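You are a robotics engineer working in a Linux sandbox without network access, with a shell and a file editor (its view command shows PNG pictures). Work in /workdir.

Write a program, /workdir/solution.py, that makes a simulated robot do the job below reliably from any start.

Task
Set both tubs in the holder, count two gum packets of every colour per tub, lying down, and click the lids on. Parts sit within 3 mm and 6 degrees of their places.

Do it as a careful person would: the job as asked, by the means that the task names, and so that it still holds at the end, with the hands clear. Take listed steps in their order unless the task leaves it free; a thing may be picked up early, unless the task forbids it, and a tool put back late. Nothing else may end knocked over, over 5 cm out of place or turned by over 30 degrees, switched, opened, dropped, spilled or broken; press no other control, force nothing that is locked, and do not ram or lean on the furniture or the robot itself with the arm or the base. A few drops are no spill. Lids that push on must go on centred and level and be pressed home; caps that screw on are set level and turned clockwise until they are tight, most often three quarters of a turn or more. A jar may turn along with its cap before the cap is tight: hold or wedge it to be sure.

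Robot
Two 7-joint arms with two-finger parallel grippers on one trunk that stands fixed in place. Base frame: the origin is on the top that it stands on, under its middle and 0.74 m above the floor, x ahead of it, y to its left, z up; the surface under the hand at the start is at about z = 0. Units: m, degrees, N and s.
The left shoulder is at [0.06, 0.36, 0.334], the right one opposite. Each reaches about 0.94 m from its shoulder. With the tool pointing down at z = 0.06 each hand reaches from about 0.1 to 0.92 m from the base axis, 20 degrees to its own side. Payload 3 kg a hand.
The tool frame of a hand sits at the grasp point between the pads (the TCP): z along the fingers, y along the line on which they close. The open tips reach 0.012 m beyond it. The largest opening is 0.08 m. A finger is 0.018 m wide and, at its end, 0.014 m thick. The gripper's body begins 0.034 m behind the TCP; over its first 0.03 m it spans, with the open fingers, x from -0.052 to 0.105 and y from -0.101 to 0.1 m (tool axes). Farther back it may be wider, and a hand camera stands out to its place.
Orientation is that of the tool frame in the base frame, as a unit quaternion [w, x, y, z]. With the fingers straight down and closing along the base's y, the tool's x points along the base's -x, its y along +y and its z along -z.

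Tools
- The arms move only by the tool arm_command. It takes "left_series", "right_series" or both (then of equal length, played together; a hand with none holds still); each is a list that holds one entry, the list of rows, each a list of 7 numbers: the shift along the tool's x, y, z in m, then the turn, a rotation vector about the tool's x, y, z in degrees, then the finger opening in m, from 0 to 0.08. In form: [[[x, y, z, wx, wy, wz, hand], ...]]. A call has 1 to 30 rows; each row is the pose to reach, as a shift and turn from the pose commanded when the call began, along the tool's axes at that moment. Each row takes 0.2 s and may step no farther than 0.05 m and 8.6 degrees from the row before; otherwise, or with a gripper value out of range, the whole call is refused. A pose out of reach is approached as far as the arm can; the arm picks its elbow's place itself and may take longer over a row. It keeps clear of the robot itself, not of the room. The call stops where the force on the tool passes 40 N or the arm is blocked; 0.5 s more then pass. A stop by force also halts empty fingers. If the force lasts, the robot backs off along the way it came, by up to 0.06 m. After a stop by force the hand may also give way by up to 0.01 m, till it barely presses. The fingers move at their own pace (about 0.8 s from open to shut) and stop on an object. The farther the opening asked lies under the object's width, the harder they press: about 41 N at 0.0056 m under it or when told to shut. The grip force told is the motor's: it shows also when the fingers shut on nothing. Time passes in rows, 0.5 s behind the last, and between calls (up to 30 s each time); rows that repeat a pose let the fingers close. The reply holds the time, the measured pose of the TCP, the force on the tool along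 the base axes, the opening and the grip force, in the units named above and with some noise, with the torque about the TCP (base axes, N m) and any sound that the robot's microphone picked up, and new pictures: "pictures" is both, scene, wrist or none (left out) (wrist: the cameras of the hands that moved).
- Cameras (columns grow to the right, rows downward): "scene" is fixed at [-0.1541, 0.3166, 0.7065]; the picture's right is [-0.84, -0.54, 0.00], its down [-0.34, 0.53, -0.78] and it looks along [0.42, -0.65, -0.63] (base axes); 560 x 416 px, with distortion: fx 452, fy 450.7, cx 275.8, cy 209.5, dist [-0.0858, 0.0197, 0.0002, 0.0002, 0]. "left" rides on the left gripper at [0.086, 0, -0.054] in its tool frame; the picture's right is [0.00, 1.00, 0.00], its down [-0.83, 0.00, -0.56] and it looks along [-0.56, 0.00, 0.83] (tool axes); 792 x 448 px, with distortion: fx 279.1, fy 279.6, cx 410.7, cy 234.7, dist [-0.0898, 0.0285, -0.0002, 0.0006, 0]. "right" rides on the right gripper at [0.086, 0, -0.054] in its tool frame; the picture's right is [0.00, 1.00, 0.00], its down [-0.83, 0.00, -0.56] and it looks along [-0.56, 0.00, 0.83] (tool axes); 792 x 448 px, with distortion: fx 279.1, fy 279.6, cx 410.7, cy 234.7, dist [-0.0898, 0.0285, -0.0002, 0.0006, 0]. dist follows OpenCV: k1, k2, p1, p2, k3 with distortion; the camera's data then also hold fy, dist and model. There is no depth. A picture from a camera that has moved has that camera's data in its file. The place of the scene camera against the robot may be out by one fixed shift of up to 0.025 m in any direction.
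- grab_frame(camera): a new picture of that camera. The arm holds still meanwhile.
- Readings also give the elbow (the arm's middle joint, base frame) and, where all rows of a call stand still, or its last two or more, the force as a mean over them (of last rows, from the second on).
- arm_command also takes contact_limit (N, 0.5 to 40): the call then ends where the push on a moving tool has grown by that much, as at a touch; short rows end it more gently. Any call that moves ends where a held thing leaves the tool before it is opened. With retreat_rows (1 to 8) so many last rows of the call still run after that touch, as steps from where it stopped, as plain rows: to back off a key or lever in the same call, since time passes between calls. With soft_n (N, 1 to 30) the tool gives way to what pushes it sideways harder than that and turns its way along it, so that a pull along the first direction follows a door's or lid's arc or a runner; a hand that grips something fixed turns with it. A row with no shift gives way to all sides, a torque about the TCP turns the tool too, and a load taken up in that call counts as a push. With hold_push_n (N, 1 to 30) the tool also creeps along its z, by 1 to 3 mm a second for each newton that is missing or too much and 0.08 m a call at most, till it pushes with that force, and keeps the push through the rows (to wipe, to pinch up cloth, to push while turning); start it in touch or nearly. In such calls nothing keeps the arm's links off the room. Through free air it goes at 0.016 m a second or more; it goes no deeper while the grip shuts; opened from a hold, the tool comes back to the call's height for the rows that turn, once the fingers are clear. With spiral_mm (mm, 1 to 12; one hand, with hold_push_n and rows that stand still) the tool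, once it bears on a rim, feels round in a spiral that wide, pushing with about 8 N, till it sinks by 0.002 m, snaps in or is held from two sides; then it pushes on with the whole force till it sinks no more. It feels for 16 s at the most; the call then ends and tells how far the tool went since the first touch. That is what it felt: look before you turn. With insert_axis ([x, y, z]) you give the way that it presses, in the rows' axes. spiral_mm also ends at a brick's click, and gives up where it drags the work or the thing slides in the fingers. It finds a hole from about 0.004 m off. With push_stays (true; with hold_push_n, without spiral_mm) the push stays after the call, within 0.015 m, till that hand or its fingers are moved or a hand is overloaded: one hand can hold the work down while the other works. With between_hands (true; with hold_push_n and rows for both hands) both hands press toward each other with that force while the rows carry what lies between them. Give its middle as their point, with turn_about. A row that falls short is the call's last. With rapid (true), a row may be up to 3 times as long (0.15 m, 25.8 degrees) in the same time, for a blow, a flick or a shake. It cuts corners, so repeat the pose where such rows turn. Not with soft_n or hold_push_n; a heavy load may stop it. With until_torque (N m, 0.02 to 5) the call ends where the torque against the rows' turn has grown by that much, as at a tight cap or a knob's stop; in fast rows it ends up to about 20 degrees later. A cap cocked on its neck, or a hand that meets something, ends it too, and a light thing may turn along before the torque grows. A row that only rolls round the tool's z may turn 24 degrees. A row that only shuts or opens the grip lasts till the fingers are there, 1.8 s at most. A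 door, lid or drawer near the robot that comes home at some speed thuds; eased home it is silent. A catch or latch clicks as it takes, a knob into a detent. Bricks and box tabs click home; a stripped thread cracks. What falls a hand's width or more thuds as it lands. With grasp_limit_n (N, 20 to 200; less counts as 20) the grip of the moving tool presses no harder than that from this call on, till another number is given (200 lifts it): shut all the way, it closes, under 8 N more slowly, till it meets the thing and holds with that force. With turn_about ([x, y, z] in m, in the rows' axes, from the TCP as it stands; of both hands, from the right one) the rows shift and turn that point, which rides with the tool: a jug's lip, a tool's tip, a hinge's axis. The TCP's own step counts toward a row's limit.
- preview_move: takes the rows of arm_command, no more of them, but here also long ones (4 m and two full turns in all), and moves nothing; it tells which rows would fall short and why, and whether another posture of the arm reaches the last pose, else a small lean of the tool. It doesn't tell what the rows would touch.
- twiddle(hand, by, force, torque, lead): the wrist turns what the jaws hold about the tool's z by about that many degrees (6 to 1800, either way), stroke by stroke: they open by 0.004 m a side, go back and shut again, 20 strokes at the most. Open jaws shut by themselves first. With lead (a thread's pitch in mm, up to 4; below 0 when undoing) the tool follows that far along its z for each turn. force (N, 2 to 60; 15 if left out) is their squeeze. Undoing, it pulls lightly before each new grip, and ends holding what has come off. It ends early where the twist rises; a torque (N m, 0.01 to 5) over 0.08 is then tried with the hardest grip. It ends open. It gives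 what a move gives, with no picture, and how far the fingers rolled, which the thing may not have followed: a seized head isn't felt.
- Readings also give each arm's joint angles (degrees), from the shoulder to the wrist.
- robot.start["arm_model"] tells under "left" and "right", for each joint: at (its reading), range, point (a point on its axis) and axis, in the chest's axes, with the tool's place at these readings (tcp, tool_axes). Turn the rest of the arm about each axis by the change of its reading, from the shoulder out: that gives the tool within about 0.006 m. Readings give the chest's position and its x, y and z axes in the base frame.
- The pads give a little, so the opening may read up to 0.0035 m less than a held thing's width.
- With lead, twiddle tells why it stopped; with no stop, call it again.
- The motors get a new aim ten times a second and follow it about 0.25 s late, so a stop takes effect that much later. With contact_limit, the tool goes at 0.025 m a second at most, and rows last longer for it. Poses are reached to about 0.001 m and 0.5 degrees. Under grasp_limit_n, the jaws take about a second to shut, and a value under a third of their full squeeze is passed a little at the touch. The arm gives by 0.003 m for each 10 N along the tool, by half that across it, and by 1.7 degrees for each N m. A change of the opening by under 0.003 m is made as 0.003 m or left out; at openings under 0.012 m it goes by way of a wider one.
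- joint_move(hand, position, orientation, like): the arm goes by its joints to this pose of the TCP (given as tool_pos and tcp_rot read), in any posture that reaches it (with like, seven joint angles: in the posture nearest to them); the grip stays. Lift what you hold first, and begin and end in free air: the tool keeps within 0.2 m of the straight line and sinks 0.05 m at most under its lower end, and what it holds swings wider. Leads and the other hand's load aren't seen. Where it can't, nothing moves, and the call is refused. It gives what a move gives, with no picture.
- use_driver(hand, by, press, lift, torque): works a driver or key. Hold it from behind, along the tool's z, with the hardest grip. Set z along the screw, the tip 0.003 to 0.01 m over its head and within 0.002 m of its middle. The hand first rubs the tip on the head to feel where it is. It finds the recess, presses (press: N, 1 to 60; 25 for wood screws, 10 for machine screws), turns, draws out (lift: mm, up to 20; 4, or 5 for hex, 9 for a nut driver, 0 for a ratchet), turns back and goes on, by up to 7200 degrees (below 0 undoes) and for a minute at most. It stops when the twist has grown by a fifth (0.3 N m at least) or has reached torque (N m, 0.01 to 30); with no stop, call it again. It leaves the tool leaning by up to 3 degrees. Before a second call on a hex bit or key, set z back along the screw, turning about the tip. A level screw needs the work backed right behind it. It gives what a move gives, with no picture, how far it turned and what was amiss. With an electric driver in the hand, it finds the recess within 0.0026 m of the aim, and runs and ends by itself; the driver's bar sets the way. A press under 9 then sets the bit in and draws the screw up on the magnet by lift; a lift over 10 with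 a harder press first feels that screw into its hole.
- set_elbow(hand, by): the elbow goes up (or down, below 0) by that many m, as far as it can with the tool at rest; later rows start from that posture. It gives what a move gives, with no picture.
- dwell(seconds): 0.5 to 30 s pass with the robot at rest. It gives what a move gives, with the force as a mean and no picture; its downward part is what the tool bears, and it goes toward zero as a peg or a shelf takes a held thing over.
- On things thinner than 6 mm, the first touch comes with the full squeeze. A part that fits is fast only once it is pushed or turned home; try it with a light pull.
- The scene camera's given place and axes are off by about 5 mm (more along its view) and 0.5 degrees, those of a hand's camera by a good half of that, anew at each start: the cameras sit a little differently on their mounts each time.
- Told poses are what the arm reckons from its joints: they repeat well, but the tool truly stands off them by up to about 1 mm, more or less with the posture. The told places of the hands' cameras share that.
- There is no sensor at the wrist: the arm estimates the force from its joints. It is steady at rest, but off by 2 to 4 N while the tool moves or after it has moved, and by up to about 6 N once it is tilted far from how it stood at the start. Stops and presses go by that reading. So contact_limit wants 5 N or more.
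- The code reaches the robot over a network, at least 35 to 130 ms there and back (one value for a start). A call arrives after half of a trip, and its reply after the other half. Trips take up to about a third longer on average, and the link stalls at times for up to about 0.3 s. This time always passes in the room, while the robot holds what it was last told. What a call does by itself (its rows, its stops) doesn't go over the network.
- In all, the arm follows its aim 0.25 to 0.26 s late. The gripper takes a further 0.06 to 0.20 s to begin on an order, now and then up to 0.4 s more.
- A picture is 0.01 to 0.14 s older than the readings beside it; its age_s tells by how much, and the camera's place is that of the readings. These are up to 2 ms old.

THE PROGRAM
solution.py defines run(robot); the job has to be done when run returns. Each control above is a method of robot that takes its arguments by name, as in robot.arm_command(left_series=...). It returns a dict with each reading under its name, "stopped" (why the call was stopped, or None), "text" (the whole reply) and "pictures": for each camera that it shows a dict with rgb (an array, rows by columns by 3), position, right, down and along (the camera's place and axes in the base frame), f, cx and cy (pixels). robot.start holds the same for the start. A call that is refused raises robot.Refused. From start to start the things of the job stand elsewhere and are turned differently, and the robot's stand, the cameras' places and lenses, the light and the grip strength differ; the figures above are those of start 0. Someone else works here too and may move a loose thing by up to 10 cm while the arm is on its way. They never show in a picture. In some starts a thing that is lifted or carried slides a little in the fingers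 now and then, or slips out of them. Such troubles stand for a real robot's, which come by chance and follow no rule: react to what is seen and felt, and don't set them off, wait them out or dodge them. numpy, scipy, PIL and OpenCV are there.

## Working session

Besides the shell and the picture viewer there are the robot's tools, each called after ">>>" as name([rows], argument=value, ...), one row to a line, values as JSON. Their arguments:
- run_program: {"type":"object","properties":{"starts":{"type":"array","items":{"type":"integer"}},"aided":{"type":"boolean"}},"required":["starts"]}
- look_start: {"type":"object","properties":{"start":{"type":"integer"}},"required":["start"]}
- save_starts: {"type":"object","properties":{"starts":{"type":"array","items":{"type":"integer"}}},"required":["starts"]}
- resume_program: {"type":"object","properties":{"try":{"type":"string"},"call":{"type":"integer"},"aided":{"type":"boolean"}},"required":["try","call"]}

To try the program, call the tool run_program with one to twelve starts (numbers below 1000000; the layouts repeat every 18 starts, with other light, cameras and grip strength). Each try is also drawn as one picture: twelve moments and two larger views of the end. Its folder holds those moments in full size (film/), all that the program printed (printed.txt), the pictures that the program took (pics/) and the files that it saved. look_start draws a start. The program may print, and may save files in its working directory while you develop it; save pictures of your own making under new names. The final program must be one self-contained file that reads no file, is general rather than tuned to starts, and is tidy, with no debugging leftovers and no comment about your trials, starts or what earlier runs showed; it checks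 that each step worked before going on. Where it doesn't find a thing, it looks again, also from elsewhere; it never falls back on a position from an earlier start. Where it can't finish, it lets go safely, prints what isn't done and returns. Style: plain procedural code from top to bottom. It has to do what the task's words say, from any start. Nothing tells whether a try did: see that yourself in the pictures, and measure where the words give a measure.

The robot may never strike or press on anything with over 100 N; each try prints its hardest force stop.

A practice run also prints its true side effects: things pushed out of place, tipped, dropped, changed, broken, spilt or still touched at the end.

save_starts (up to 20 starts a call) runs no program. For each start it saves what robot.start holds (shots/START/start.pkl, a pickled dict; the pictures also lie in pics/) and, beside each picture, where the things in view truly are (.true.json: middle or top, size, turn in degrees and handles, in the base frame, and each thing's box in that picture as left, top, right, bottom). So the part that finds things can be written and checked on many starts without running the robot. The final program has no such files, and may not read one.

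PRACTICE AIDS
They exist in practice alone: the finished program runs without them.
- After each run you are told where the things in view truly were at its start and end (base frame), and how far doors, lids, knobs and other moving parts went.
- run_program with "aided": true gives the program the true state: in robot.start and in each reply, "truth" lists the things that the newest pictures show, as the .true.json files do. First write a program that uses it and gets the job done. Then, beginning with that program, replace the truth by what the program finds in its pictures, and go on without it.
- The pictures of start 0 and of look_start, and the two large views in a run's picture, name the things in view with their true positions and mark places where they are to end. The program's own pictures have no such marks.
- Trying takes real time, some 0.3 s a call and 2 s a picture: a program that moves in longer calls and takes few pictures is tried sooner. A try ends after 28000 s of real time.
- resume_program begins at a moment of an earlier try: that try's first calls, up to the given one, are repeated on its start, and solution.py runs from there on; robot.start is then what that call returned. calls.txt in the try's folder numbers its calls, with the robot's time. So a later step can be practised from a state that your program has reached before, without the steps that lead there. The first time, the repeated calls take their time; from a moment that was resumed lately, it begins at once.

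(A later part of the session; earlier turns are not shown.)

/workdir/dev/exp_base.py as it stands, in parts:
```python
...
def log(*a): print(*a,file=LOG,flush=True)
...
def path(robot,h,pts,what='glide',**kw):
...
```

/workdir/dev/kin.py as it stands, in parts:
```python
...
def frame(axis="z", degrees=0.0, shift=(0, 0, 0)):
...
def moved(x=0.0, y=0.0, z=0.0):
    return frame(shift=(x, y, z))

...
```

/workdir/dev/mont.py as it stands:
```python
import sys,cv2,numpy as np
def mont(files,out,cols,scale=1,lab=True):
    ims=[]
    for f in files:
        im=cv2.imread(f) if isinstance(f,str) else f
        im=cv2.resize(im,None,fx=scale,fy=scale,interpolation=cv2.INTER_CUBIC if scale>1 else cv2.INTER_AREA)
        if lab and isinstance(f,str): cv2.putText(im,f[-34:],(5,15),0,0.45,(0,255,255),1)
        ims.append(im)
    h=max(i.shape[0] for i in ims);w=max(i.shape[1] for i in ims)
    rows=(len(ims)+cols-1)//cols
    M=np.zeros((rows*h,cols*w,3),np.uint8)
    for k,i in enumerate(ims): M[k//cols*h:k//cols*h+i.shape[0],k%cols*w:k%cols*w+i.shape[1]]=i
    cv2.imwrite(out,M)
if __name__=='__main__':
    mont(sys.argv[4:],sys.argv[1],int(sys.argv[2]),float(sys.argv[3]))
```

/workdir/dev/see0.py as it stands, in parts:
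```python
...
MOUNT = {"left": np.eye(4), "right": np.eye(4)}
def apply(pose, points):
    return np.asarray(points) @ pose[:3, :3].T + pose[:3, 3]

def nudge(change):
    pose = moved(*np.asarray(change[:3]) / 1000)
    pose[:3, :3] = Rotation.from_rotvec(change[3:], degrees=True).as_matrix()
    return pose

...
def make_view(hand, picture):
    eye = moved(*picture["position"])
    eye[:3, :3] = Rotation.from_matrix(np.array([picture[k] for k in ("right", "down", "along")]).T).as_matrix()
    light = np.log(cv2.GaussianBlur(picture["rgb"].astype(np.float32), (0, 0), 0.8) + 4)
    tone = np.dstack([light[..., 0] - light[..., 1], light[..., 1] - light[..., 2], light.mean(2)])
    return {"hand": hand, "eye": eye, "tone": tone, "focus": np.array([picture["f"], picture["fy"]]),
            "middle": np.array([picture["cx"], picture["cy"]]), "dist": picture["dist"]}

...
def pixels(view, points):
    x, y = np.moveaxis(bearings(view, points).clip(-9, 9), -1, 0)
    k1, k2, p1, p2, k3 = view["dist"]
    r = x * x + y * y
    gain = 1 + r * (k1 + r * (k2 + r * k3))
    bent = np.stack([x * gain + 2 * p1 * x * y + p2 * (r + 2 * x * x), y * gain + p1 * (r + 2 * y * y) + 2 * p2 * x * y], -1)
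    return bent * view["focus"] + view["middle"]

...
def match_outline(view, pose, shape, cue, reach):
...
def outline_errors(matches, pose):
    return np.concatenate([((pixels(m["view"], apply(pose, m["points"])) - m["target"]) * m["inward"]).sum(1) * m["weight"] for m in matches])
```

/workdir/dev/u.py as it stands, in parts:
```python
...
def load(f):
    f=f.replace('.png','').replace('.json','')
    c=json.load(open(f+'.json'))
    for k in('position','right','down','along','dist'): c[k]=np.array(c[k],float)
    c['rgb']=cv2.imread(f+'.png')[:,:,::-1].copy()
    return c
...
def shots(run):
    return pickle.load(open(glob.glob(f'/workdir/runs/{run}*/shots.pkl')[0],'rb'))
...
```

View /workdir/v/a.png

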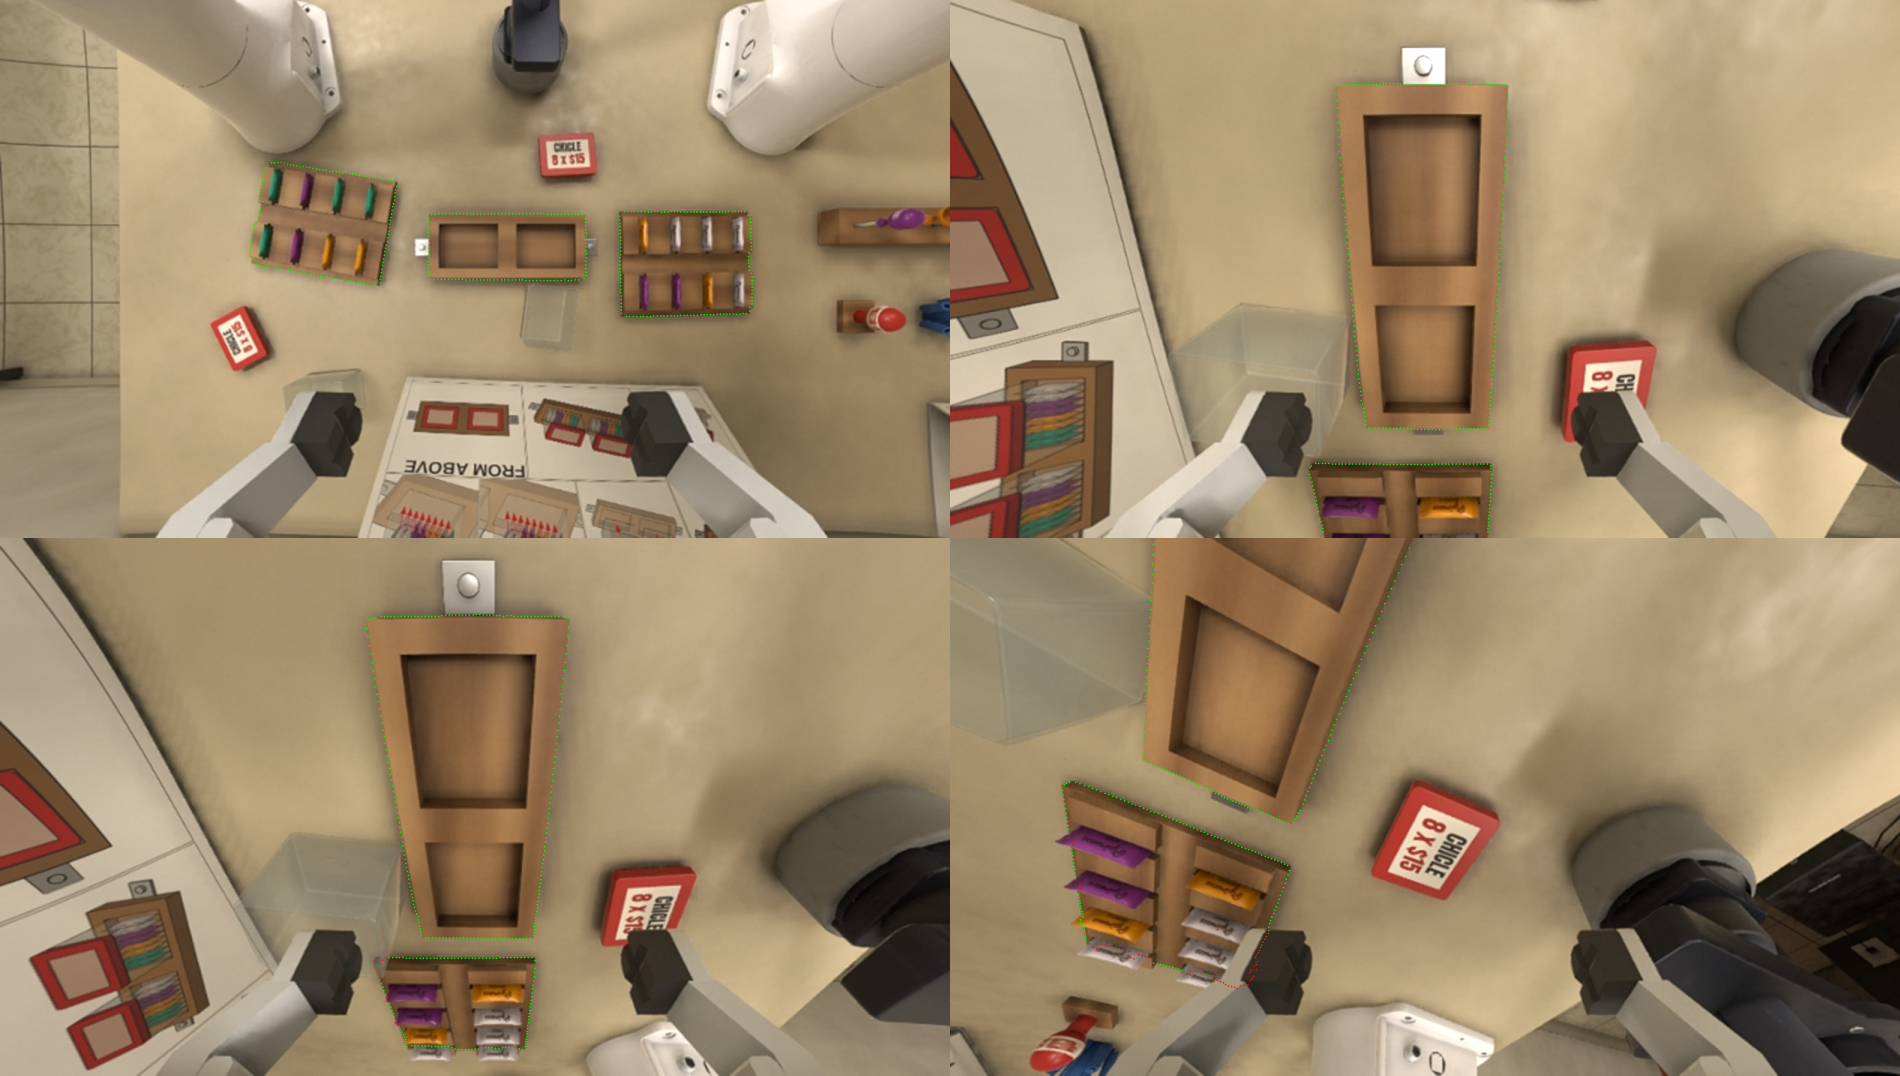

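```bash
cd /workdir; cat > dev/t_pad.py <<'EOF'
import sys; sys.path.insert(0,'dev')
from u import *
exec(open('dev/kin.py').read()); exec(open('dev/see0.py').read())
np.set_printoptions(precision=2,suppress=True,linewidth=150)
ims=[]
for i in (0,3,7):
    L=pickle.load(open(glob.glob(f'runs/00[45]_start{i}/log.pkl')[0],'rb'))
    for k in (0,4):
        h,p,pos,q,j=L[k]
        T=moved(*pos); T[:3,:3]=Rotation.from_quat([*q[1:],q[0]]).as_matrix()
        v=make_view(h,p); M=np.linalg.inv(T)@v['eye']; print(i,h,M[:3,3]*1000,Rotation.from_matrix(M[:3,:3]).as_euler('xyz',degrees=True))
        im=p['rgb'][:,:,::-1]; im=np.hstack([im[305:400,235:325],im[305:400,495:585]])
        im=cv2.resize(im,None,fx=4,fy=4,interpolation=cv2.INTER_CUBIC)
        im=(255*(im/255.)**0.7).astype(np.uint8)
        for s in (1,-1):
            for P in [(x,s*y,z) for x in (.009,-.009) for y in (.04,.054) for z in (.012,-.009)]:
                u,w=pixels(v,apply(T,np.array([P])))[0]; u=u-235 if u<400 else u-495+90
                cv2.circle(im,(int(u*4+1.5),int((w-305)*4+1.5)),2,(0,0,255) if P[0]>0 else (255,0,0),-1)
        ims.append(im)
mont(ims,'v/a.png',2)
EOF
python dev/t_pad.py
```

```text
0 left [ 85.2    0.61 -54.93] [-34.16  -0.03  90.07]
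0 right [ 86.89  -0.84 -54.74] [-34.13   0.03  89.97]
3 left [ 85.46  -0.46 -54.67] [-34.23  -0.09  90.02]
3 right [ 87.01   0.04 -54.63] [-34.24  -0.06  90.05]
7 left [ 84.6   -0.87 -52.  ] [-34.19  -0.06  89.87]
7 right [ 86.1    0.66 -54.5 ] [-34.25  -0.2   90.  ]
```

View /workdir/v/a.png

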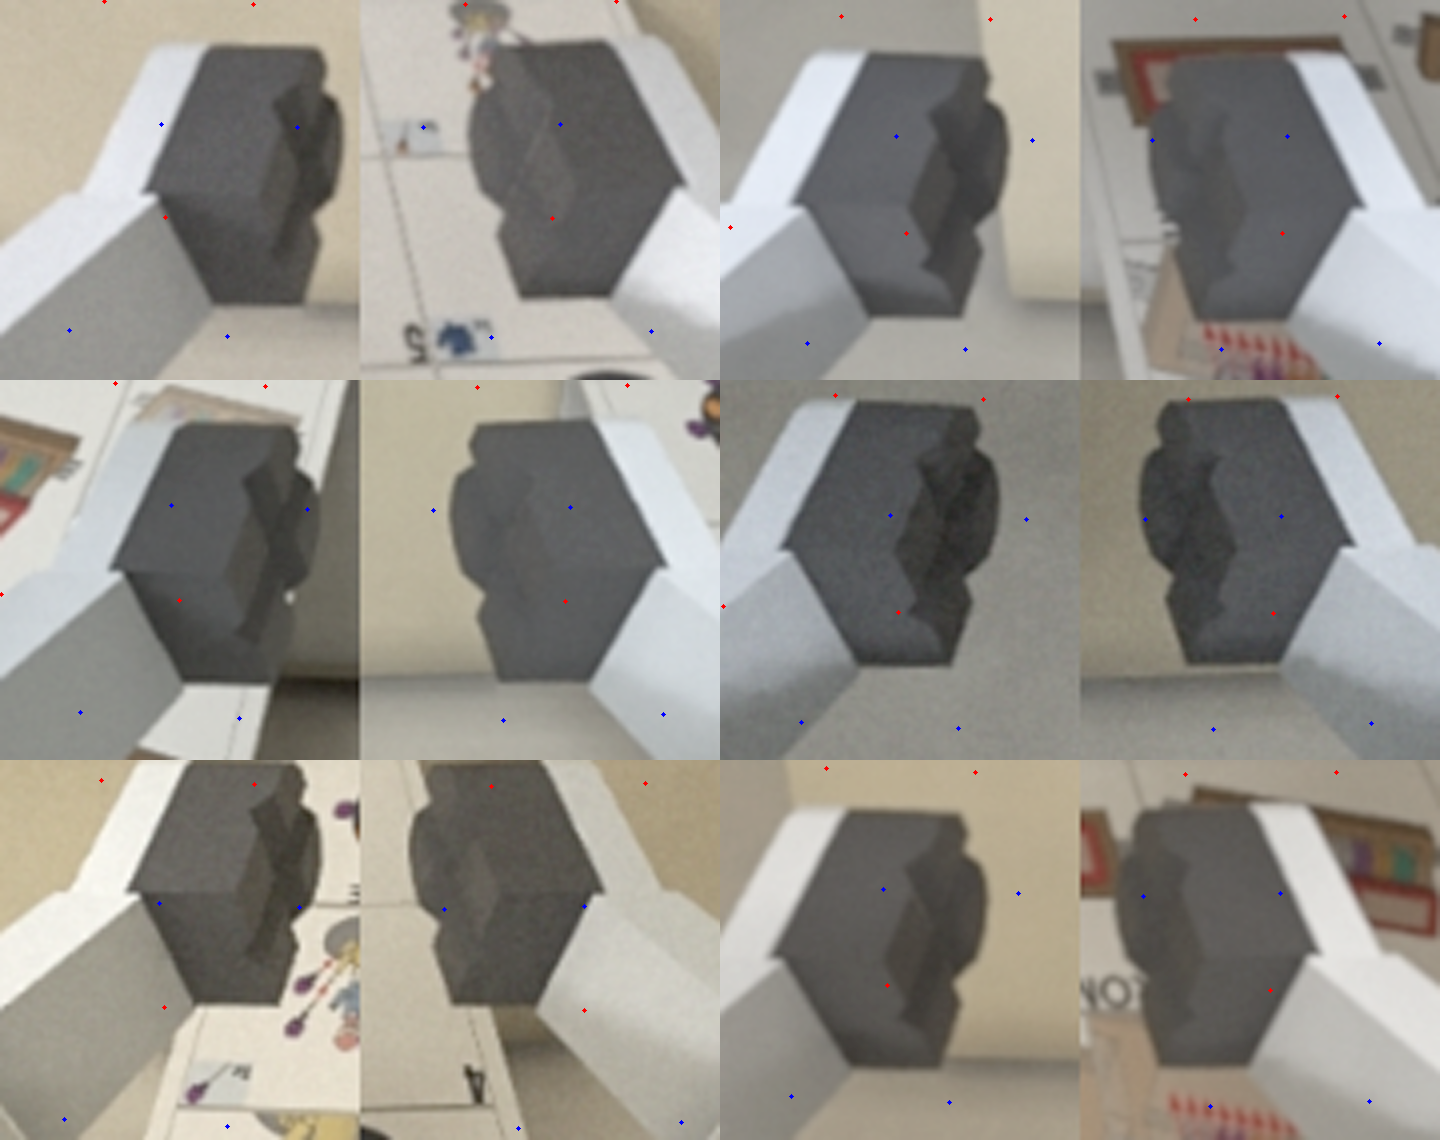

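```bash
cd /workdir; cat > dev/t_pad2.py <<'EOF'
import sys; sys.path.insert(0,'dev')
from u import *
exec(open('dev/kin.py').read()); exec(open('dev/see0.py').read())
np.set_printoptions(precision=2,suppress=True,linewidth=150)
C=[]; sc=[]
for i in range(18):
    L=pickle.load(open(glob.glob(f'runs/00[45]_start{i}/log.pkl')[0],'rb'))
    for hand in('left','right'):
        V=[];Ms=[]
        for h,p,pos,q,j in L:
            if h!=hand: continue
            T=moved(*pos); T[:3,:3]=Rotation.from_quat([*q[1:],q[0]]).as_matrix()
            v=make_view(h,p); Ms.append(np.linalg.inv(T)@v['eye']); v['tone']=v['tone'].astype(np.float16); V.append(v)
        M=Ms[0].copy(); M[:3,3]=np.mean([m[:3,3] for m in Ms],0); M[:3,:3]=Rotation.from_matrix([m[:3,:3] for m in Ms]).mean().as_matrix()
        sc+=[(m[:3,3]-M[:3,3])*1000*np.sqrt(len(Ms)/(len(Ms)-1)) for m in Ms]
        for v in V: v['eye']=M
        C.append(dict(V=V,x=np.zeros(6),M=M))
print('scatter',np.std(sc,0),'told',np.mean([c['M'][:3,3] for c in C],0)*1000,np.std([c['M'][:3,3] for c in C],0)*1000)
def pad(s,d): return np.array([(x,s*y,z) for x in d[0:2] for y in d[2:4] for z in d[4:6]])/1000
d=np.array([-8,8,41,52,-8,8.]); DARK=np.array([0,0,-1])/0.4; I=np.eye(4)
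def matches(c,reach):
    out=[]
    for v in c['V']:
        w=dict(v,tone=v['tone'].astype(np.float32))
        for s in(1,-1):
            m=match_outline(w,I,pad(s,d),DARK,reach); m['view']=v
            m['unit']=(m['points']*(1000,s*1000,1000)-d[::2])/(d[1::2]-d[::2]); m['s']=s
            m['weight']=m['weight']*(m['unit'][:,1]>0.12); out.append(m)
    return out
for it,reach in enumerate((16,8,4,3,2,2)):
    for c in C:
        h=c['V'][0]['hand']; MOUNT[h]=nudge(c['x']); c['m']=matches(c,reach)
        def f(x): MOUNT[h]=nudge(x); return np.r_[outline_errors(c['m'],I),x[:3]/2.5,x[3:]/0.1]
        r=least_squares(f,c['x'],loss='soft_l1' if it<2 else 'cauchy',f_scale=0.7); c['x']=r.x; c['res']=np.median(abs(r.fun[r.fun!=0]))
    X=np.array([c['x'] for c in C]); mean=X.mean(0)
    def g(e):
        out=[(e[:2].sum())*3,(e[4:].sum()-0)*0.01,(e[2]-41)*3]
        res=[]
        for c in C:
            MOUNT[c['V'][0]['hand']]=nudge(c['x']-mean)
            for m in c['m']: m['points']=(m['unit']*(e[1::2]-e[::2])+e[::2])*(1,m['s'],1)/1000
            res.append(outline_errors(c['m'],I))
        return np.r_[np.concatenate(res),np.array(out)*5,(e[0]+8)*5]
    d=least_squares(g,d,loss='soft_l1',f_scale=0.7,max_nfev=6).x
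    for c in C: c['x']=c['x']-mean
    print(reach,d,'mean',mean,'sd',X.std(0),'res',np.mean([c['res'] for c in C]).round(2),np.max([c['res'] for c in C]).round(2))
print(X[10:16])
true=np.array([(c['M']@nudge(c['x']))[:3,3] for c in C])*1000; print('true sd',true.std(0), np.corrcoef(true[:,2],[c['M'][2,3] for c in C])[0,1])
EOF
time python dev/t_pad2.py
```

```text
scatter [0.25 0.26 0.25] told [ 86.22  -0.01 -54.53] [0.66 0.6  0.49]
16 [-7.56  8.06 41.   49.42 -5.72  9.28] mean [ 0.22  0.09 -5.67  0.12 -0.03 -0.09] sd [1.59 1.51 2.64 0.4  0.33 0.72] res 0.86 1.85
8 [-9.33  9.62 41.   48.99 -5.08  9.06] mean [ 0.22  1.01 -0.14  0.1  -0.03 -0.06] sd [1.75 1.77 2.99 0.15 0.17 0.44] res 0.66 1.04
4 [-9.62  9.37 41.   49.13 -4.85  9.18] mean [ 0.37 -0.15 -0.05 -0.08 -0.07 -0.03] sd [1.84 1.82 3.08 0.24 0.39 0.29] res 0.15 0.25
3 [-9.61  9.32 41.   49.04 -4.81  9.2 ] mean [ 0.49 -0.08 -0.22 -0.01 -0.05 -0.02] sd [2.19 1.79 3.25 0.14 0.37 0.2 ] res 0.13 0.22
2 [-9.46  9.42 41.   48.95 -4.86  9.12] mean [ 0.41 -0.02 -0.03 -0.01 -0.02 -0.01] sd [2.04 1.77 3.28 0.23 0.2  0.19] res 0.15 0.23
2 [-9.46  9.45 41.   48.93 -4.84  9.11] mean [ 0.37  0.01 -0.   -0.01  0.01 -0.01] sd [1.94 1.77 3.31 0.19 0.11 0.19] res 0.14 0.2
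[[ 3.21  2.01 -5.51 -0.01 -0.   -0.02]
 [-0.1  -2.61  6.03  0.02  0.02  0.03]
 [ 1.97  0.65 -3.19 -0.01 -0.02 -0.08]
 [-2.3  -0.28  0.92  0.   -0.03 -0.43]
 [ 0.7  -4.11 -2.34  0.    0.01  0.01]
 [ 2.97 -1.58 -1.88 -0.   -0.    0.47]]
true sd [2.12 1.9  3.07] -0.01183093539533796
real	0m16.011s
user	0m17.269s
sys	0m0.687s
```

```bash
cd /workdir; python - <<'EOF'
import sys; sys.path.insert(0,'/workdir/dev')
from u import *
S=shots('006')
ims=[cv2.resize(S[k][2]['rgb'][:,:,::-1][0:448,150:700],None,fx=1.45,fy=1.45,interpolation=cv2.INTER_CUBIC) for k in (14,39,15,16)]
mont(ims,'v/a.png',2)
EOF
```

```text
(no output)
```

View /workdir/v/a.png

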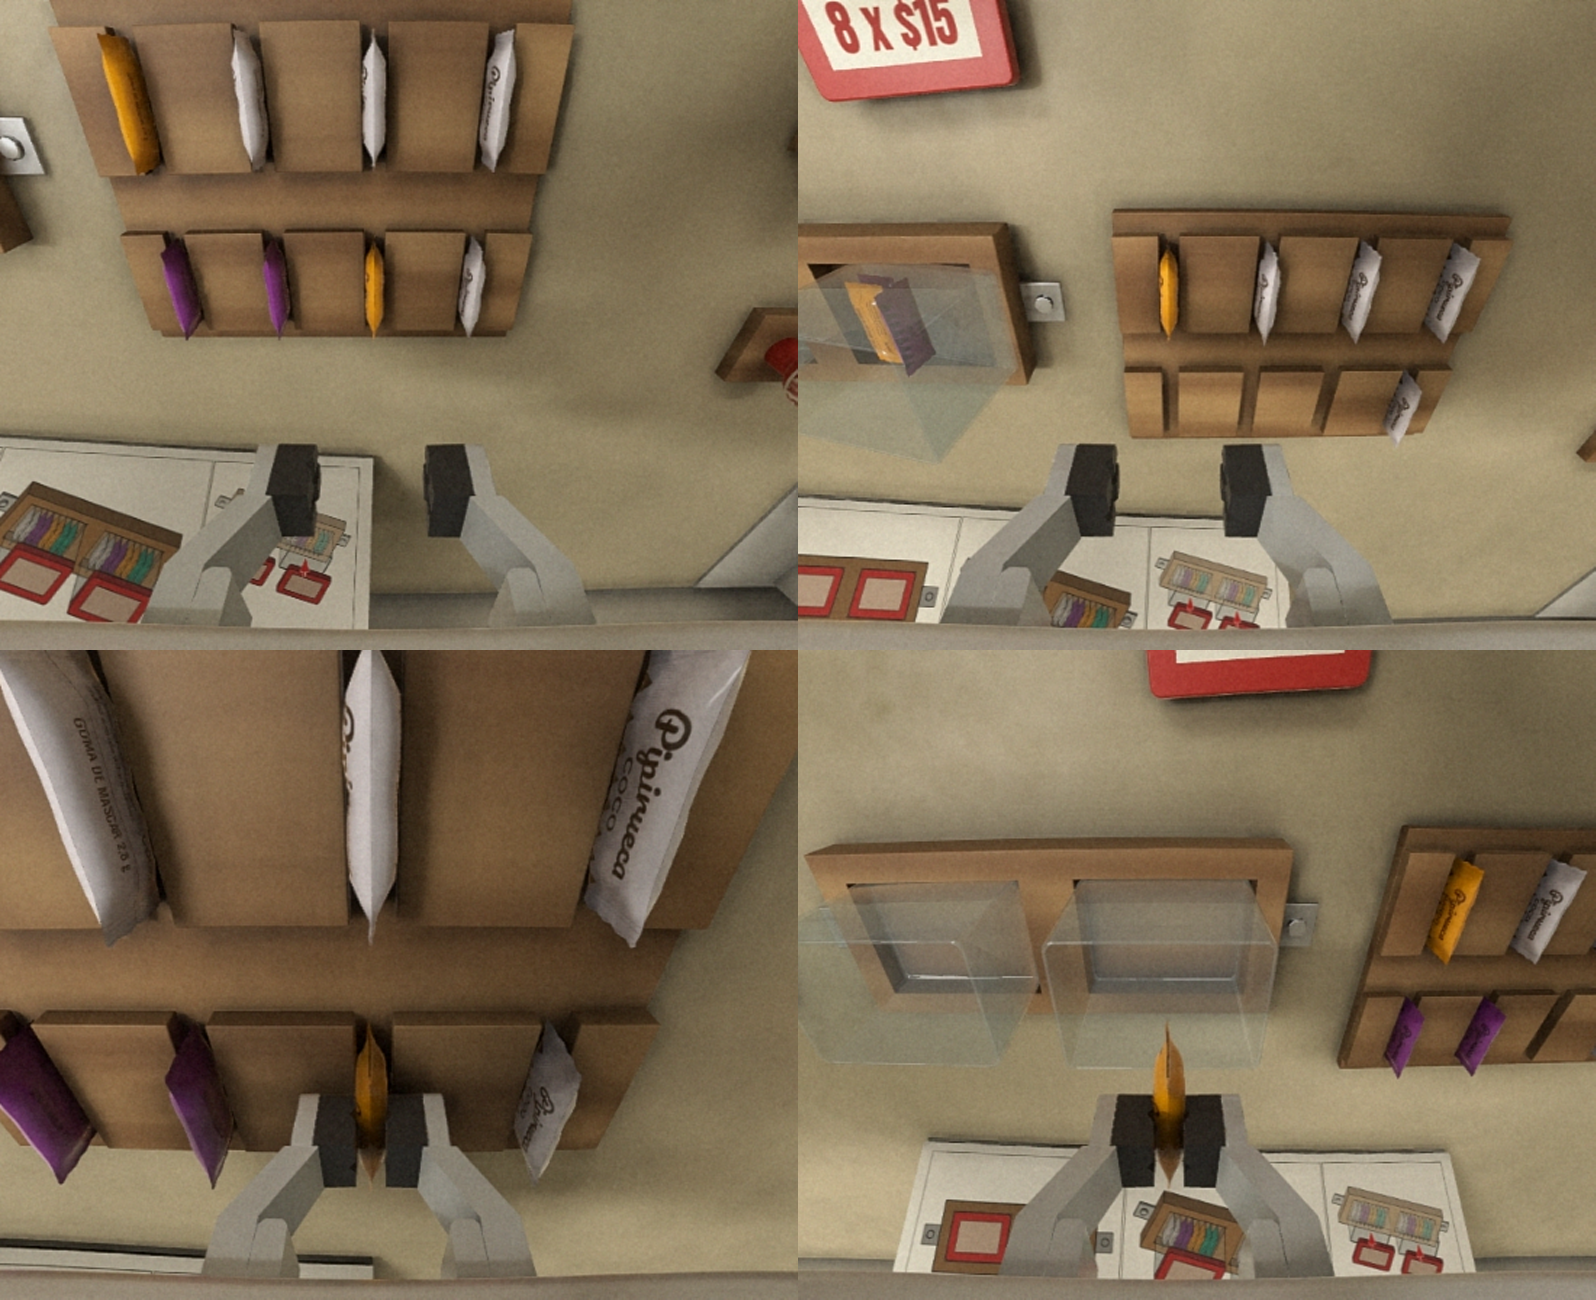

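```bash
cd /workdir; cat > dev/t_dims2.py <<'EOF'
import sys; sys.path.insert(0,'dev')
from u import *
exec(open('dev/kin.py').read()); exec(open('dev/see0.py').read())
np.set_printoptions(precision=2,suppress=True,linewidth=170)
PAD=np.array([(x,y,z) for x in(-9.45,9.45) for y in(41,48.93) for z in(-4.85,9.1)])/1000
def sviews(i):
    out=[]
    for h,p,pos,q,j in pickle.load(open(glob.glob(f'runs/00[45]_start{i}/log.pkl')[0],'rb')):
        v=make_view(h,p); T=moved(*pos); T[:3,:3]=Rotation.from_quat([*q[1:],q[0]]).as_matrix(); v['tool']=T; out.append(v)
    return out
def calibrate(h,V):
    x=np.zeros(6)
    for reach in(16,8,4,2):
        MOUNT[h]=nudge(x); ms=[match_outline(v,v['tool'],PAD*(1,s,1),np.array([0,0,-2.5]),reach) for v in V if v['hand']==h for s in(1,-1)]
        for m in ms: m['weight']=m['weight']*(abs(m['points'][:,1])>0.042)
        def f(x): MOUNT[h]=nudge(x); return np.concatenate([outline_errors([m],m['view']['tool']) for m in ms]+[x/(2.5,2.5,2.5,.03,.03,.1)])
        x=least_squares(f,x,loss='soft_l1',f_scale=1).x
    MOUNT[h]=nudge(x); return x
V=sviews(5); print(calibrate('right',V),calibrate('left',V))
pics=[load(f) for f in sorted(glob.glob('runs/003_start5/pics/0[0-9][1-9]_right.png')+glob.glob('runs/003_start5/pics/020_right.png'))]
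S6=shots('006'); S9=shots('009_start5')
near=[make_view('right',p) for p in pics]+[make_view('right',S6[k][2]) for k in (0,7,14,19,24,29,34,39,44)]
def fit(views,T0,make,d0,cue,name):
    x=np.r_[0,0,0,d0]
    for reach in(8,4,2,2):
        sh=make(x[3:]/1000); ms=[match_outline(v,T0@nudge([x[0],x[1],0,0,0,x[2]]),sh,cue,reach) for v in views]
        for m in ms:
            P=m['points']; best=np.full(len(P),9.); m['i']=np.zeros((len(P),2),int); m['t']=np.zeros(len(P))
            for i in range(len(sh)):
                for j in range(i):
                    e=sh[j]-sh[i]
                    if e@e<1e-9: continue
                    t=((P-sh[i])@e/(e@e)).clip(0,1); d=np.linalg.norm(sh[i]+t[:,None]*e-P,axis=1); b=d<best-1e-9; best[b]=d[b]; m['i'][b]=(i,j); m['t'][b]=t[b]
        def f(x):
            sh=make(x[3:]/1000)
            for m in ms: m['points']=sh[m['i'][:,0]]*(1-m['t'][:,None])+sh[m['i'][:,1]]*m['t'][:,None]
            return np.r_[outline_errors(ms,T0@nudge([x[0],x[1],0,0,0,x[2]])),(x[3:]-d0)*0.05]
        r=least_squares(f,x,loss='cauchy',f_scale=0.5); x=r.x
    T=T0@nudge([x[0],x[1],0,0,0,x[2]]); print(name,T[:2,3]*1000,np.degrees(np.arctan2(T[1,0],T[0,0])).round(2),x[3:],'res',np.median(abs(r.fun)).round(2),len(r.fun))
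box=lambda L,W,a,b: np.array([(x*L/2,y*W/2,z) for x in(1,-1) for y in(1,-1) for z in(a,b)])
WOOD=np.array([10,10,0.])
for nm,vs in(('near',near),('003',near[2:10]),('006',near[10:]),('survey',V)):
    print(nm)
    fit(vs,frame('z',90,(.2705,-.0305,0)),lambda d:box(d[0],d[1],0,d[2]),[214,88,20],WOOD,'holder')
    fit(vs,frame('z',91,(.292,.225,0)),lambda d:np.r_[box(d[0],d[1],0,.008),box(d[0],.128,0,.014)],[190,148],WOOD,'rack')
    fit(vs,frame('z',80,(.235,-.29,0)),lambda d:np.r_[box(d[0],d[1],0,.008),box(d[0],.128,0,.014)],[190,148],WOOD,'rack')
    fit(vs,frame('z',94,(.143,.054,0)),lambda d:box(d[0],d[1],d[2],d[2])[::2],[60,40,16],np.array([-2.,0,0]),'label')
    fit(vs,frame('z',94,(.143,.054,0)),lambda d:box(d[0],d[1],d[2],d[3]),[78,58,5,16],np.array([2.,0,0]),'lid')
    fit(vs,frame('z',-92,(.556,.036,0)),lambda d:np.array([(s*d[0]/2,t*d[1]/2,.133+t*.133) for s in(1,-1) for t in(1,-1)]),[390,170],np.array([-12,-12,0.]),'leaflet')
fit(near[:10]+near[11:12]+V,frame('z',-7,(.362,.022,0)),lambda d:box(d[0],d[1],0,d[2]),[78,58,66],np.array([-15,-15,0.]),'tub')
fit([make_view('right',S6[k][2]) for k in (0,1)]+V,frame('z',-84,(.473,-.271,0)),lambda d:box(d[0],d[1],0,d[2]),[78,58,66],np.array([-15,-15,0.]),'tub')
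EOF
time python dev/t_dims2.py
```

```text
[-0.05 -2.62  6.09  0.    0.    0.04] [ 3.21  2.01 -5.51 -0.    0.   -0.01]
near
holder [270.55 -28.94] 89.99 [212.17  86.1   19.45] res 0.47 2863
rack [291.95 227.19] 90.82 [189.03 147.36] res 0.29 3067
rack [ 234.11 -289.54] 80.3 [189.05 148.32] res 0.57 867
label [143.17  55.66] 94.04 [59.32 40.23 14.89] res 0.35 1040
lid [144.1   55.67] 93.56 [78.34 59.61  7.51 13.58] res 0.26 1434
leaflet [583.7   36.29] -92.41 [389.45 242.02] res 0.23 1374
003
holder [270.71 -28.95] 89.95 [212.02  86.16  19.39] res 0.47 1299
rack [292.6  227.14] 90.87 [188.77 146.76] res 0.35 1300
rack [ 234.17 -290.1 ] 80.37 [190.19 148.19] res 0.51 314
label [143.41  55.41] 94.07 [59.38 39.39 15.4 ] res 0.25 616
lid [142.64  56.69] 93.97 [75.89 56.2   3.75 13.8 ] res 0.29 819
leaflet [558.3   30.52] -92.41 [390.91 188.39] res 0.25 370
006
holder [268.46 -30.75] 89.8 [217.46  86.12  15.4 ] res 0.3 1276
rack [288.8  224.85] 90.75 [185.41 141.17] res 0.24 1471
rack [ 236.01 -289.76] 80.27 [188.05 144.88] res 0.36 288
label [142.95  52.02] 93.78 [58.06 42.52  4.5 ] res 0.1 336
lid [143.81  47.53] 93.31 [115.16  61.42   7.53   8.74] res 0.02 546
leaflet [572.79  38.95] -92.45 [385.16 220.19] res 0.18 777
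survey
holder [269.42 -29.99] 89.95 [210.07  87.54  21.76] res 0.25 551
rack [290.2  226.81] 90.7 [188.73 146.82] res 0.26 463
rack [ 232.54 -290.91] 80.22 [187.94 147.75] res 0.25 603
label [141.07  54.1 ] 93.78 [60.66 40.59 16.63] res 0.12 167
lid [141.41  54.08] 93.89 [77.35 57.58  8.51 15.38] res 0.17 225
leaflet [547.66  31.38] -92.63 [411.86 180.17] res 0.18 749
tub [362.24  23.37] -7.03 [75.85 54.36 67.26] res 0.41 1610
tub [ 473.62 -269.43] -84.39 [72.81 56.9  67.46] res 0.28 681
real	0m11.020s
user	0m11.843s
sys	0m0.335s
```

```bash
cd /workdir; python - <<'EOF'
s=open('dev/t_dims2.py').read()
s=s[:s.index("def fit(views")]+'''
box=lambda L,W,a,b: np.array([(x*L/2,y*W/2,z) for x in(1,-1) for y in(1,-1) for z in(a,b)])
WOOD=np.array([10,10,0.])
def fit(v,T0,sh,cue):
    x=np.zeros(4)
    P=lambda x:T0@nudge([x[0],x[1],x[3],0,0,x[2]])
    for reach in(8,4,2,2):
        m=[match_outline(v,P(x),sh,cue,reach)]
        if len(m[0]['points'])<40: return '          -           '
        r=least_squares(lambda x:np.r_[outline_errors(m,P(x)),x*(.01,.01,.01,ZP)],x,loss='cauchy',f_scale=0.5); x=r.x
    return '%5.1f %5.1f %5.1f (%.2f)'%(*((P(x)-T0)[:3,3]*1000),np.median(abs(r.fun)))
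for ZP in (100,0.01):
  for v in near+V:
    print(v['hand'][0],v['eye'][:3,3],v['eye'][:3,2].round(1),fit(v,frame('z',90,(.2705,-.0298,0)),box(.212,.086,0,.02),WOOD),'|',fit(v,frame('z',91,(.292,.2254,0)),np.r_[box(.188,.146,0,.008),box(.188,.128,0,.014)],WOOD),'|',fit(v,frame('z',94,(.143,.054,0)),box(.06,.04,.016,.016)[::2],np.array([-2.,0,0])))
'''
open('dev/t_dims3.py','w').write(s)
EOF
python dev/t_dims3.py
```

```text
[-0.05 -2.62  6.09  0.    0.    0.04] [ 3.21  2.01 -5.51 -0.    0.   -0.01]
r [ 0.32 -0.3   0.47] [ 0. -0. -1.]  -1.5   1.7  -0.0 (0.35) |  -1.6   2.8   0.0 (0.23) |  -2.2   1.2   0.0 (0.25)
r [ 0.32 -0.05  0.47] [-0.  0. -1.]  -2.1   0.8   0.0 (0.26) |  -1.9   1.7   0.0 (0.22) |  -2.2   0.9   0.0 (0.06)
r [ 0.19 -0.03  0.21] [ 0.3  0.  -0.9]  -0.8   0.7  -0.0 (0.26) |  -0.8   1.0   0.0 (0.13) |   0.1   0.6  -0.0 (0.32)
r [ 0.26 -0.09  0.21] [-0.   0.3 -0.9]   0.3   0.8  -0.0 (0.25) |   0.5   1.3   0.0 (0.18) |   1.3   1.2  -0.0 (0.13)
r [ 0.33 -0.03  0.21] [-0.3  0.  -0.9]  -0.2   2.3  -0.0 (0.23) |   0.2   3.0   0.0 (0.21) |   0.9   2.9  -0.0 (0.06)
r [ 0.26 -0.14  0.19] [-0.   0.6 -0.8]   0.5   0.8  -0.0 (0.24) |   0.9   1.3  -0.0 (0.15) |   1.3   0.4  -0.0 (0.13)
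r [ 0.36 -0.09  0.19] [-0.   0.6 -0.8]   0.8   0.3  -0.0 (0.21) |   2.1   2.0  -0.0 (0.17) |   2.2   1.2  -0.0 (0.19)
r [ 0.2  -0.07  0.19] [-0.3  0.5 -0.8]   0.0   1.1  -0.0 (0.25) |   0.5   2.2   0.0 (0.11) |   0.4   1.9  -0.0 (0.34)
r [ 0.15 -0.09  0.14] [-0.   0.7 -0.7]   0.7   0.1  -0.0 (0.20) |   0.7   1.6   0.0 (0.06) |   0.3   1.2  -0.0 (0.31)
r [0.29 0.09 0.19] [-0.   0.6 -0.8]  -0.2   0.8   0.0 (0.17) |   0.8   1.2   0.0 (0.25) |   0.0   1.1  -0.0 (0.10)
r [ 0.48 -0.36  0.21] [-0.1  0.6 -0.8]   1.2   1.2  -0.0 (0.21) | -17.0  13.7  -0.0 (0.21) |           -           
r [0.28 0.03 0.21] [ 0.6 -0.1 -0.8]  -0.5   0.7   0.0 (0.14) |   0.1   0.9  -0.0 (0.07) |           -           
r [0.24 0.25 0.18] [ 0.6  0.  -0.8]  -4.2   7.1  -0.0 (0.20) |  -5.9   4.4  -0.0 (0.10) |           -           
r [0.24 0.2  0.18] [ 0.6  0.  -0.8]  -3.8   4.7   0.0 (0.24) |  -5.3   1.5   0.0 (0.11) |           -           
r [0.25 0.16 0.18] [ 0.6  0.  -0.8]  -3.8   1.6  -0.0 (0.17) |  -5.5  -1.7   0.0 (0.13) |           -           
r [0.17 0.19 0.18] [ 0.6  0.  -0.8]  -2.0   3.0  -0.0 (0.11) |  -0.8   0.4   0.0 (0.09) |   2.0   4.4  -0.0 (0.03)
r [0.17 0.19 0.18] [ 0.6  0.  -0.8]  -2.1   2.8  -0.0 (0.08) |  -0.7  -0.6   0.0 (0.10) |   1.9   4.2  -0.0 (0.03)
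r [0.17 0.15 0.18] [ 0.6  0.  -0.8]  -2.2   1.1  -0.0 (0.09) |  -0.8  -3.8  -0.0 (0.12) |   1.8   1.9  -0.0 (0.02)
r [0.13 0.14 0.15] [ 0.  -0.6 -0.8]  -9.3   0.9   0.0 (0.11) |  -3.0  -4.9  -0.0 (0.24) |  -0.1   2.0  -0.0 (0.04)
l [0.3  0.42 0.52] [ 0.2 -0.  -1. ]  -2.1  -2.0  -0.0 (0.39) |  -1.9   1.1   0.0 (0.33) |           -           
r [ 0.3  -0.12  0.52] [ 0.2 -0.  -1. ]  -1.8   0.4   0.0 (0.41) |  -2.2   1.6   0.0 (0.15) |  -2.3   0.7   0.0 (0.09)
r [ 0.3  -0.4   0.52] [ 0.2 -0.  -1. ]  -1.5   1.3   0.0 (0.40) |  -2.0   1.6   0.0 (0.11) |  -2.1   0.5   0.0 (0.25)
l [0.3  0.14 0.52] [ 0.2  0.  -1. ]  -1.6  -0.5   0.0 (0.42) |  -0.7  -1.2   0.0 (0.20) |           -           
r [ 0.3  -0.68  0.52] [ 0.2  0.  -1. ]  -0.3   0.6   0.0 (0.47) |           -            |           -           
r [ 0.32 -0.3   0.47] [ 0. -0. -1.]   0.2  -1.5   9.7 (0.16) |  -1.5  -0.6   3.3 (0.12) |   1.5  -6.3   9.6 (0.06)
r [ 0.32 -0.05  0.47] [-0.  0. -1.]  -1.5   0.6   3.2 (0.25) |  -1.8   0.3   2.5 (0.07) |  -1.2   0.3   2.6 (0.03)
r [ 0.19 -0.03  0.21] [ 0.3  0.  -0.9]  -0.6   0.5  -0.9 (0.19) |  -1.0   0.5   0.6 (0.09) |  -1.5   2.7  -3.9 (0.21)
r [ 0.26 -0.09  0.21] [-0.   0.3 -0.9]   0.2   0.7  -0.3 (0.25) |   0.5   0.6   0.7 (0.10) |  -0.9   3.1  -3.1 (0.04)
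r [ 0.33 -0.03  0.21] [-0.3  0.  -0.9]  -0.3   2.3  -0.3 (0.14) |   1.0   1.6   1.8 (0.07) |  -1.6   3.6  -2.4 (0.02)
r [ 0.26 -0.14  0.19] [-0.   0.6 -0.8]   0.5   0.8  -0.4 (0.25) |   1.0   2.5  -0.7 (0.12) |   0.2   2.1  -1.6 (0.03)
r [ 0.36 -0.09  0.19] [-0.   0.6 -0.8]   0.4   0.9  -0.6 (0.16) |   2.2   7.6  -4.5 (0.19) |   0.2   2.4  -1.5 (0.04)
r [ 0.2  -0.07  0.19] [-0.3  0.5 -0.8]   0.3   1.9  -0.9 (0.14) |   0.2   1.9   0.3 (0.09) |  -0.3   3.6  -2.6 (0.10)
r [ 0.15 -0.09  0.14] [-0.   0.7 -0.7]   1.5   2.0  -1.4 (0.08) |   0.6   1.3   0.2 (0.06) |   0.6   3.7  -2.5 (0.15)
r [0.29 0.09 0.19] [-0.   0.6 -0.8]  -0.1   0.8   0.8 (0.13) |   0.7   1.0   1.0 (0.15) |  -4.1   0.9  -5.0 (0.04)
r [ 0.48 -0.36  0.21] [-0.1  0.6 -0.8]  -3.7   7.0  -5.1 (0.07) | -21.7  25.8  -4.6 (0.23) |           -           
r [0.28 0.03 0.21] [ 0.6 -0.1 -0.8]  -0.5   0.7   0.1 (0.16) |  -1.5  -1.0   3.6 (0.07) |           -           
r [0.24 0.25 0.18] [ 0.6  0.  -0.8]   8.1 -21.2 -30.9 (0.23) |   0.5  -1.9  -9.5 (0.18) |           -           
r [0.24 0.2  0.18] [ 0.6  0.  -0.8]   1.3  -3.8 -12.6 (0.25) |  -2.8  -0.0  -3.8 (0.13) |           -           
r [0.25 0.16 0.18] [ 0.6  0.  -0.8]   1.1  -3.8 -12.3 (0.19) |  -6.5  -1.5   1.5 (0.12) |           -           
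r [0.17 0.19 0.18] [ 0.6  0.  -0.8]   2.1  -5.5 -13.9 (0.14) |   1.9  -3.3 -11.1 (0.33) |   1.7   1.7  -4.5 (0.02)
r [0.17 0.19 0.18] [ 0.6  0.  -0.8]   2.0  -5.7 -13.9 (0.10) |   2.1  -4.1 -11.1 (0.38) |   1.8   2.5  -2.8 (0.02)
r [0.17 0.15 0.18] [ 0.6  0.  -0.8]   2.2  -4.8 -13.7 (0.13) |  -0.5  -3.9  -1.1 (0.11) |   1.5  -1.2  -7.8 (0.03)
r [0.13 0.14 0.15] [ 0.  -0.6 -0.8] -12.1   3.0   4.9 (0.10) |   8.8  -7.8 -21.0 (0.27) |  -1.9  -5.4 -16.4 (0.13)
l [0.3  0.42 0.52] [ 0.2 -0.  -1. ]  -2.4  -4.3  -2.3 (0.39) |  -1.7   2.2   5.5 (0.16) |           -           
r [ 0.3  -0.12  0.52] [ 0.2 -0.  -1. ]  -1.1  -0.5   5.5 (0.23) |  -2.2   0.5   1.8 (0.10) |  -1.0  -0.6   4.1 (0.04)
r [ 0.3  -0.4   0.52] [ 0.2 -0.  -1. ]  -0.5  -3.0   8.6 (0.21) |  -1.9  -0.6   2.1 (0.05) |   1.5  -9.7  11.2 (0.06)
l [0.3  0.14 0.52] [ 0.2  0.  -1. ]  -1.1   0.5   2.9 (0.40) |  -0.6  -1.0   3.9 (0.17) |           -           
r [ 0.3  -0.68  0.52] [ 0.2  0.  -1. ]  -0.1 -10.4  10.4 (0.13) |           -            |           -           
```

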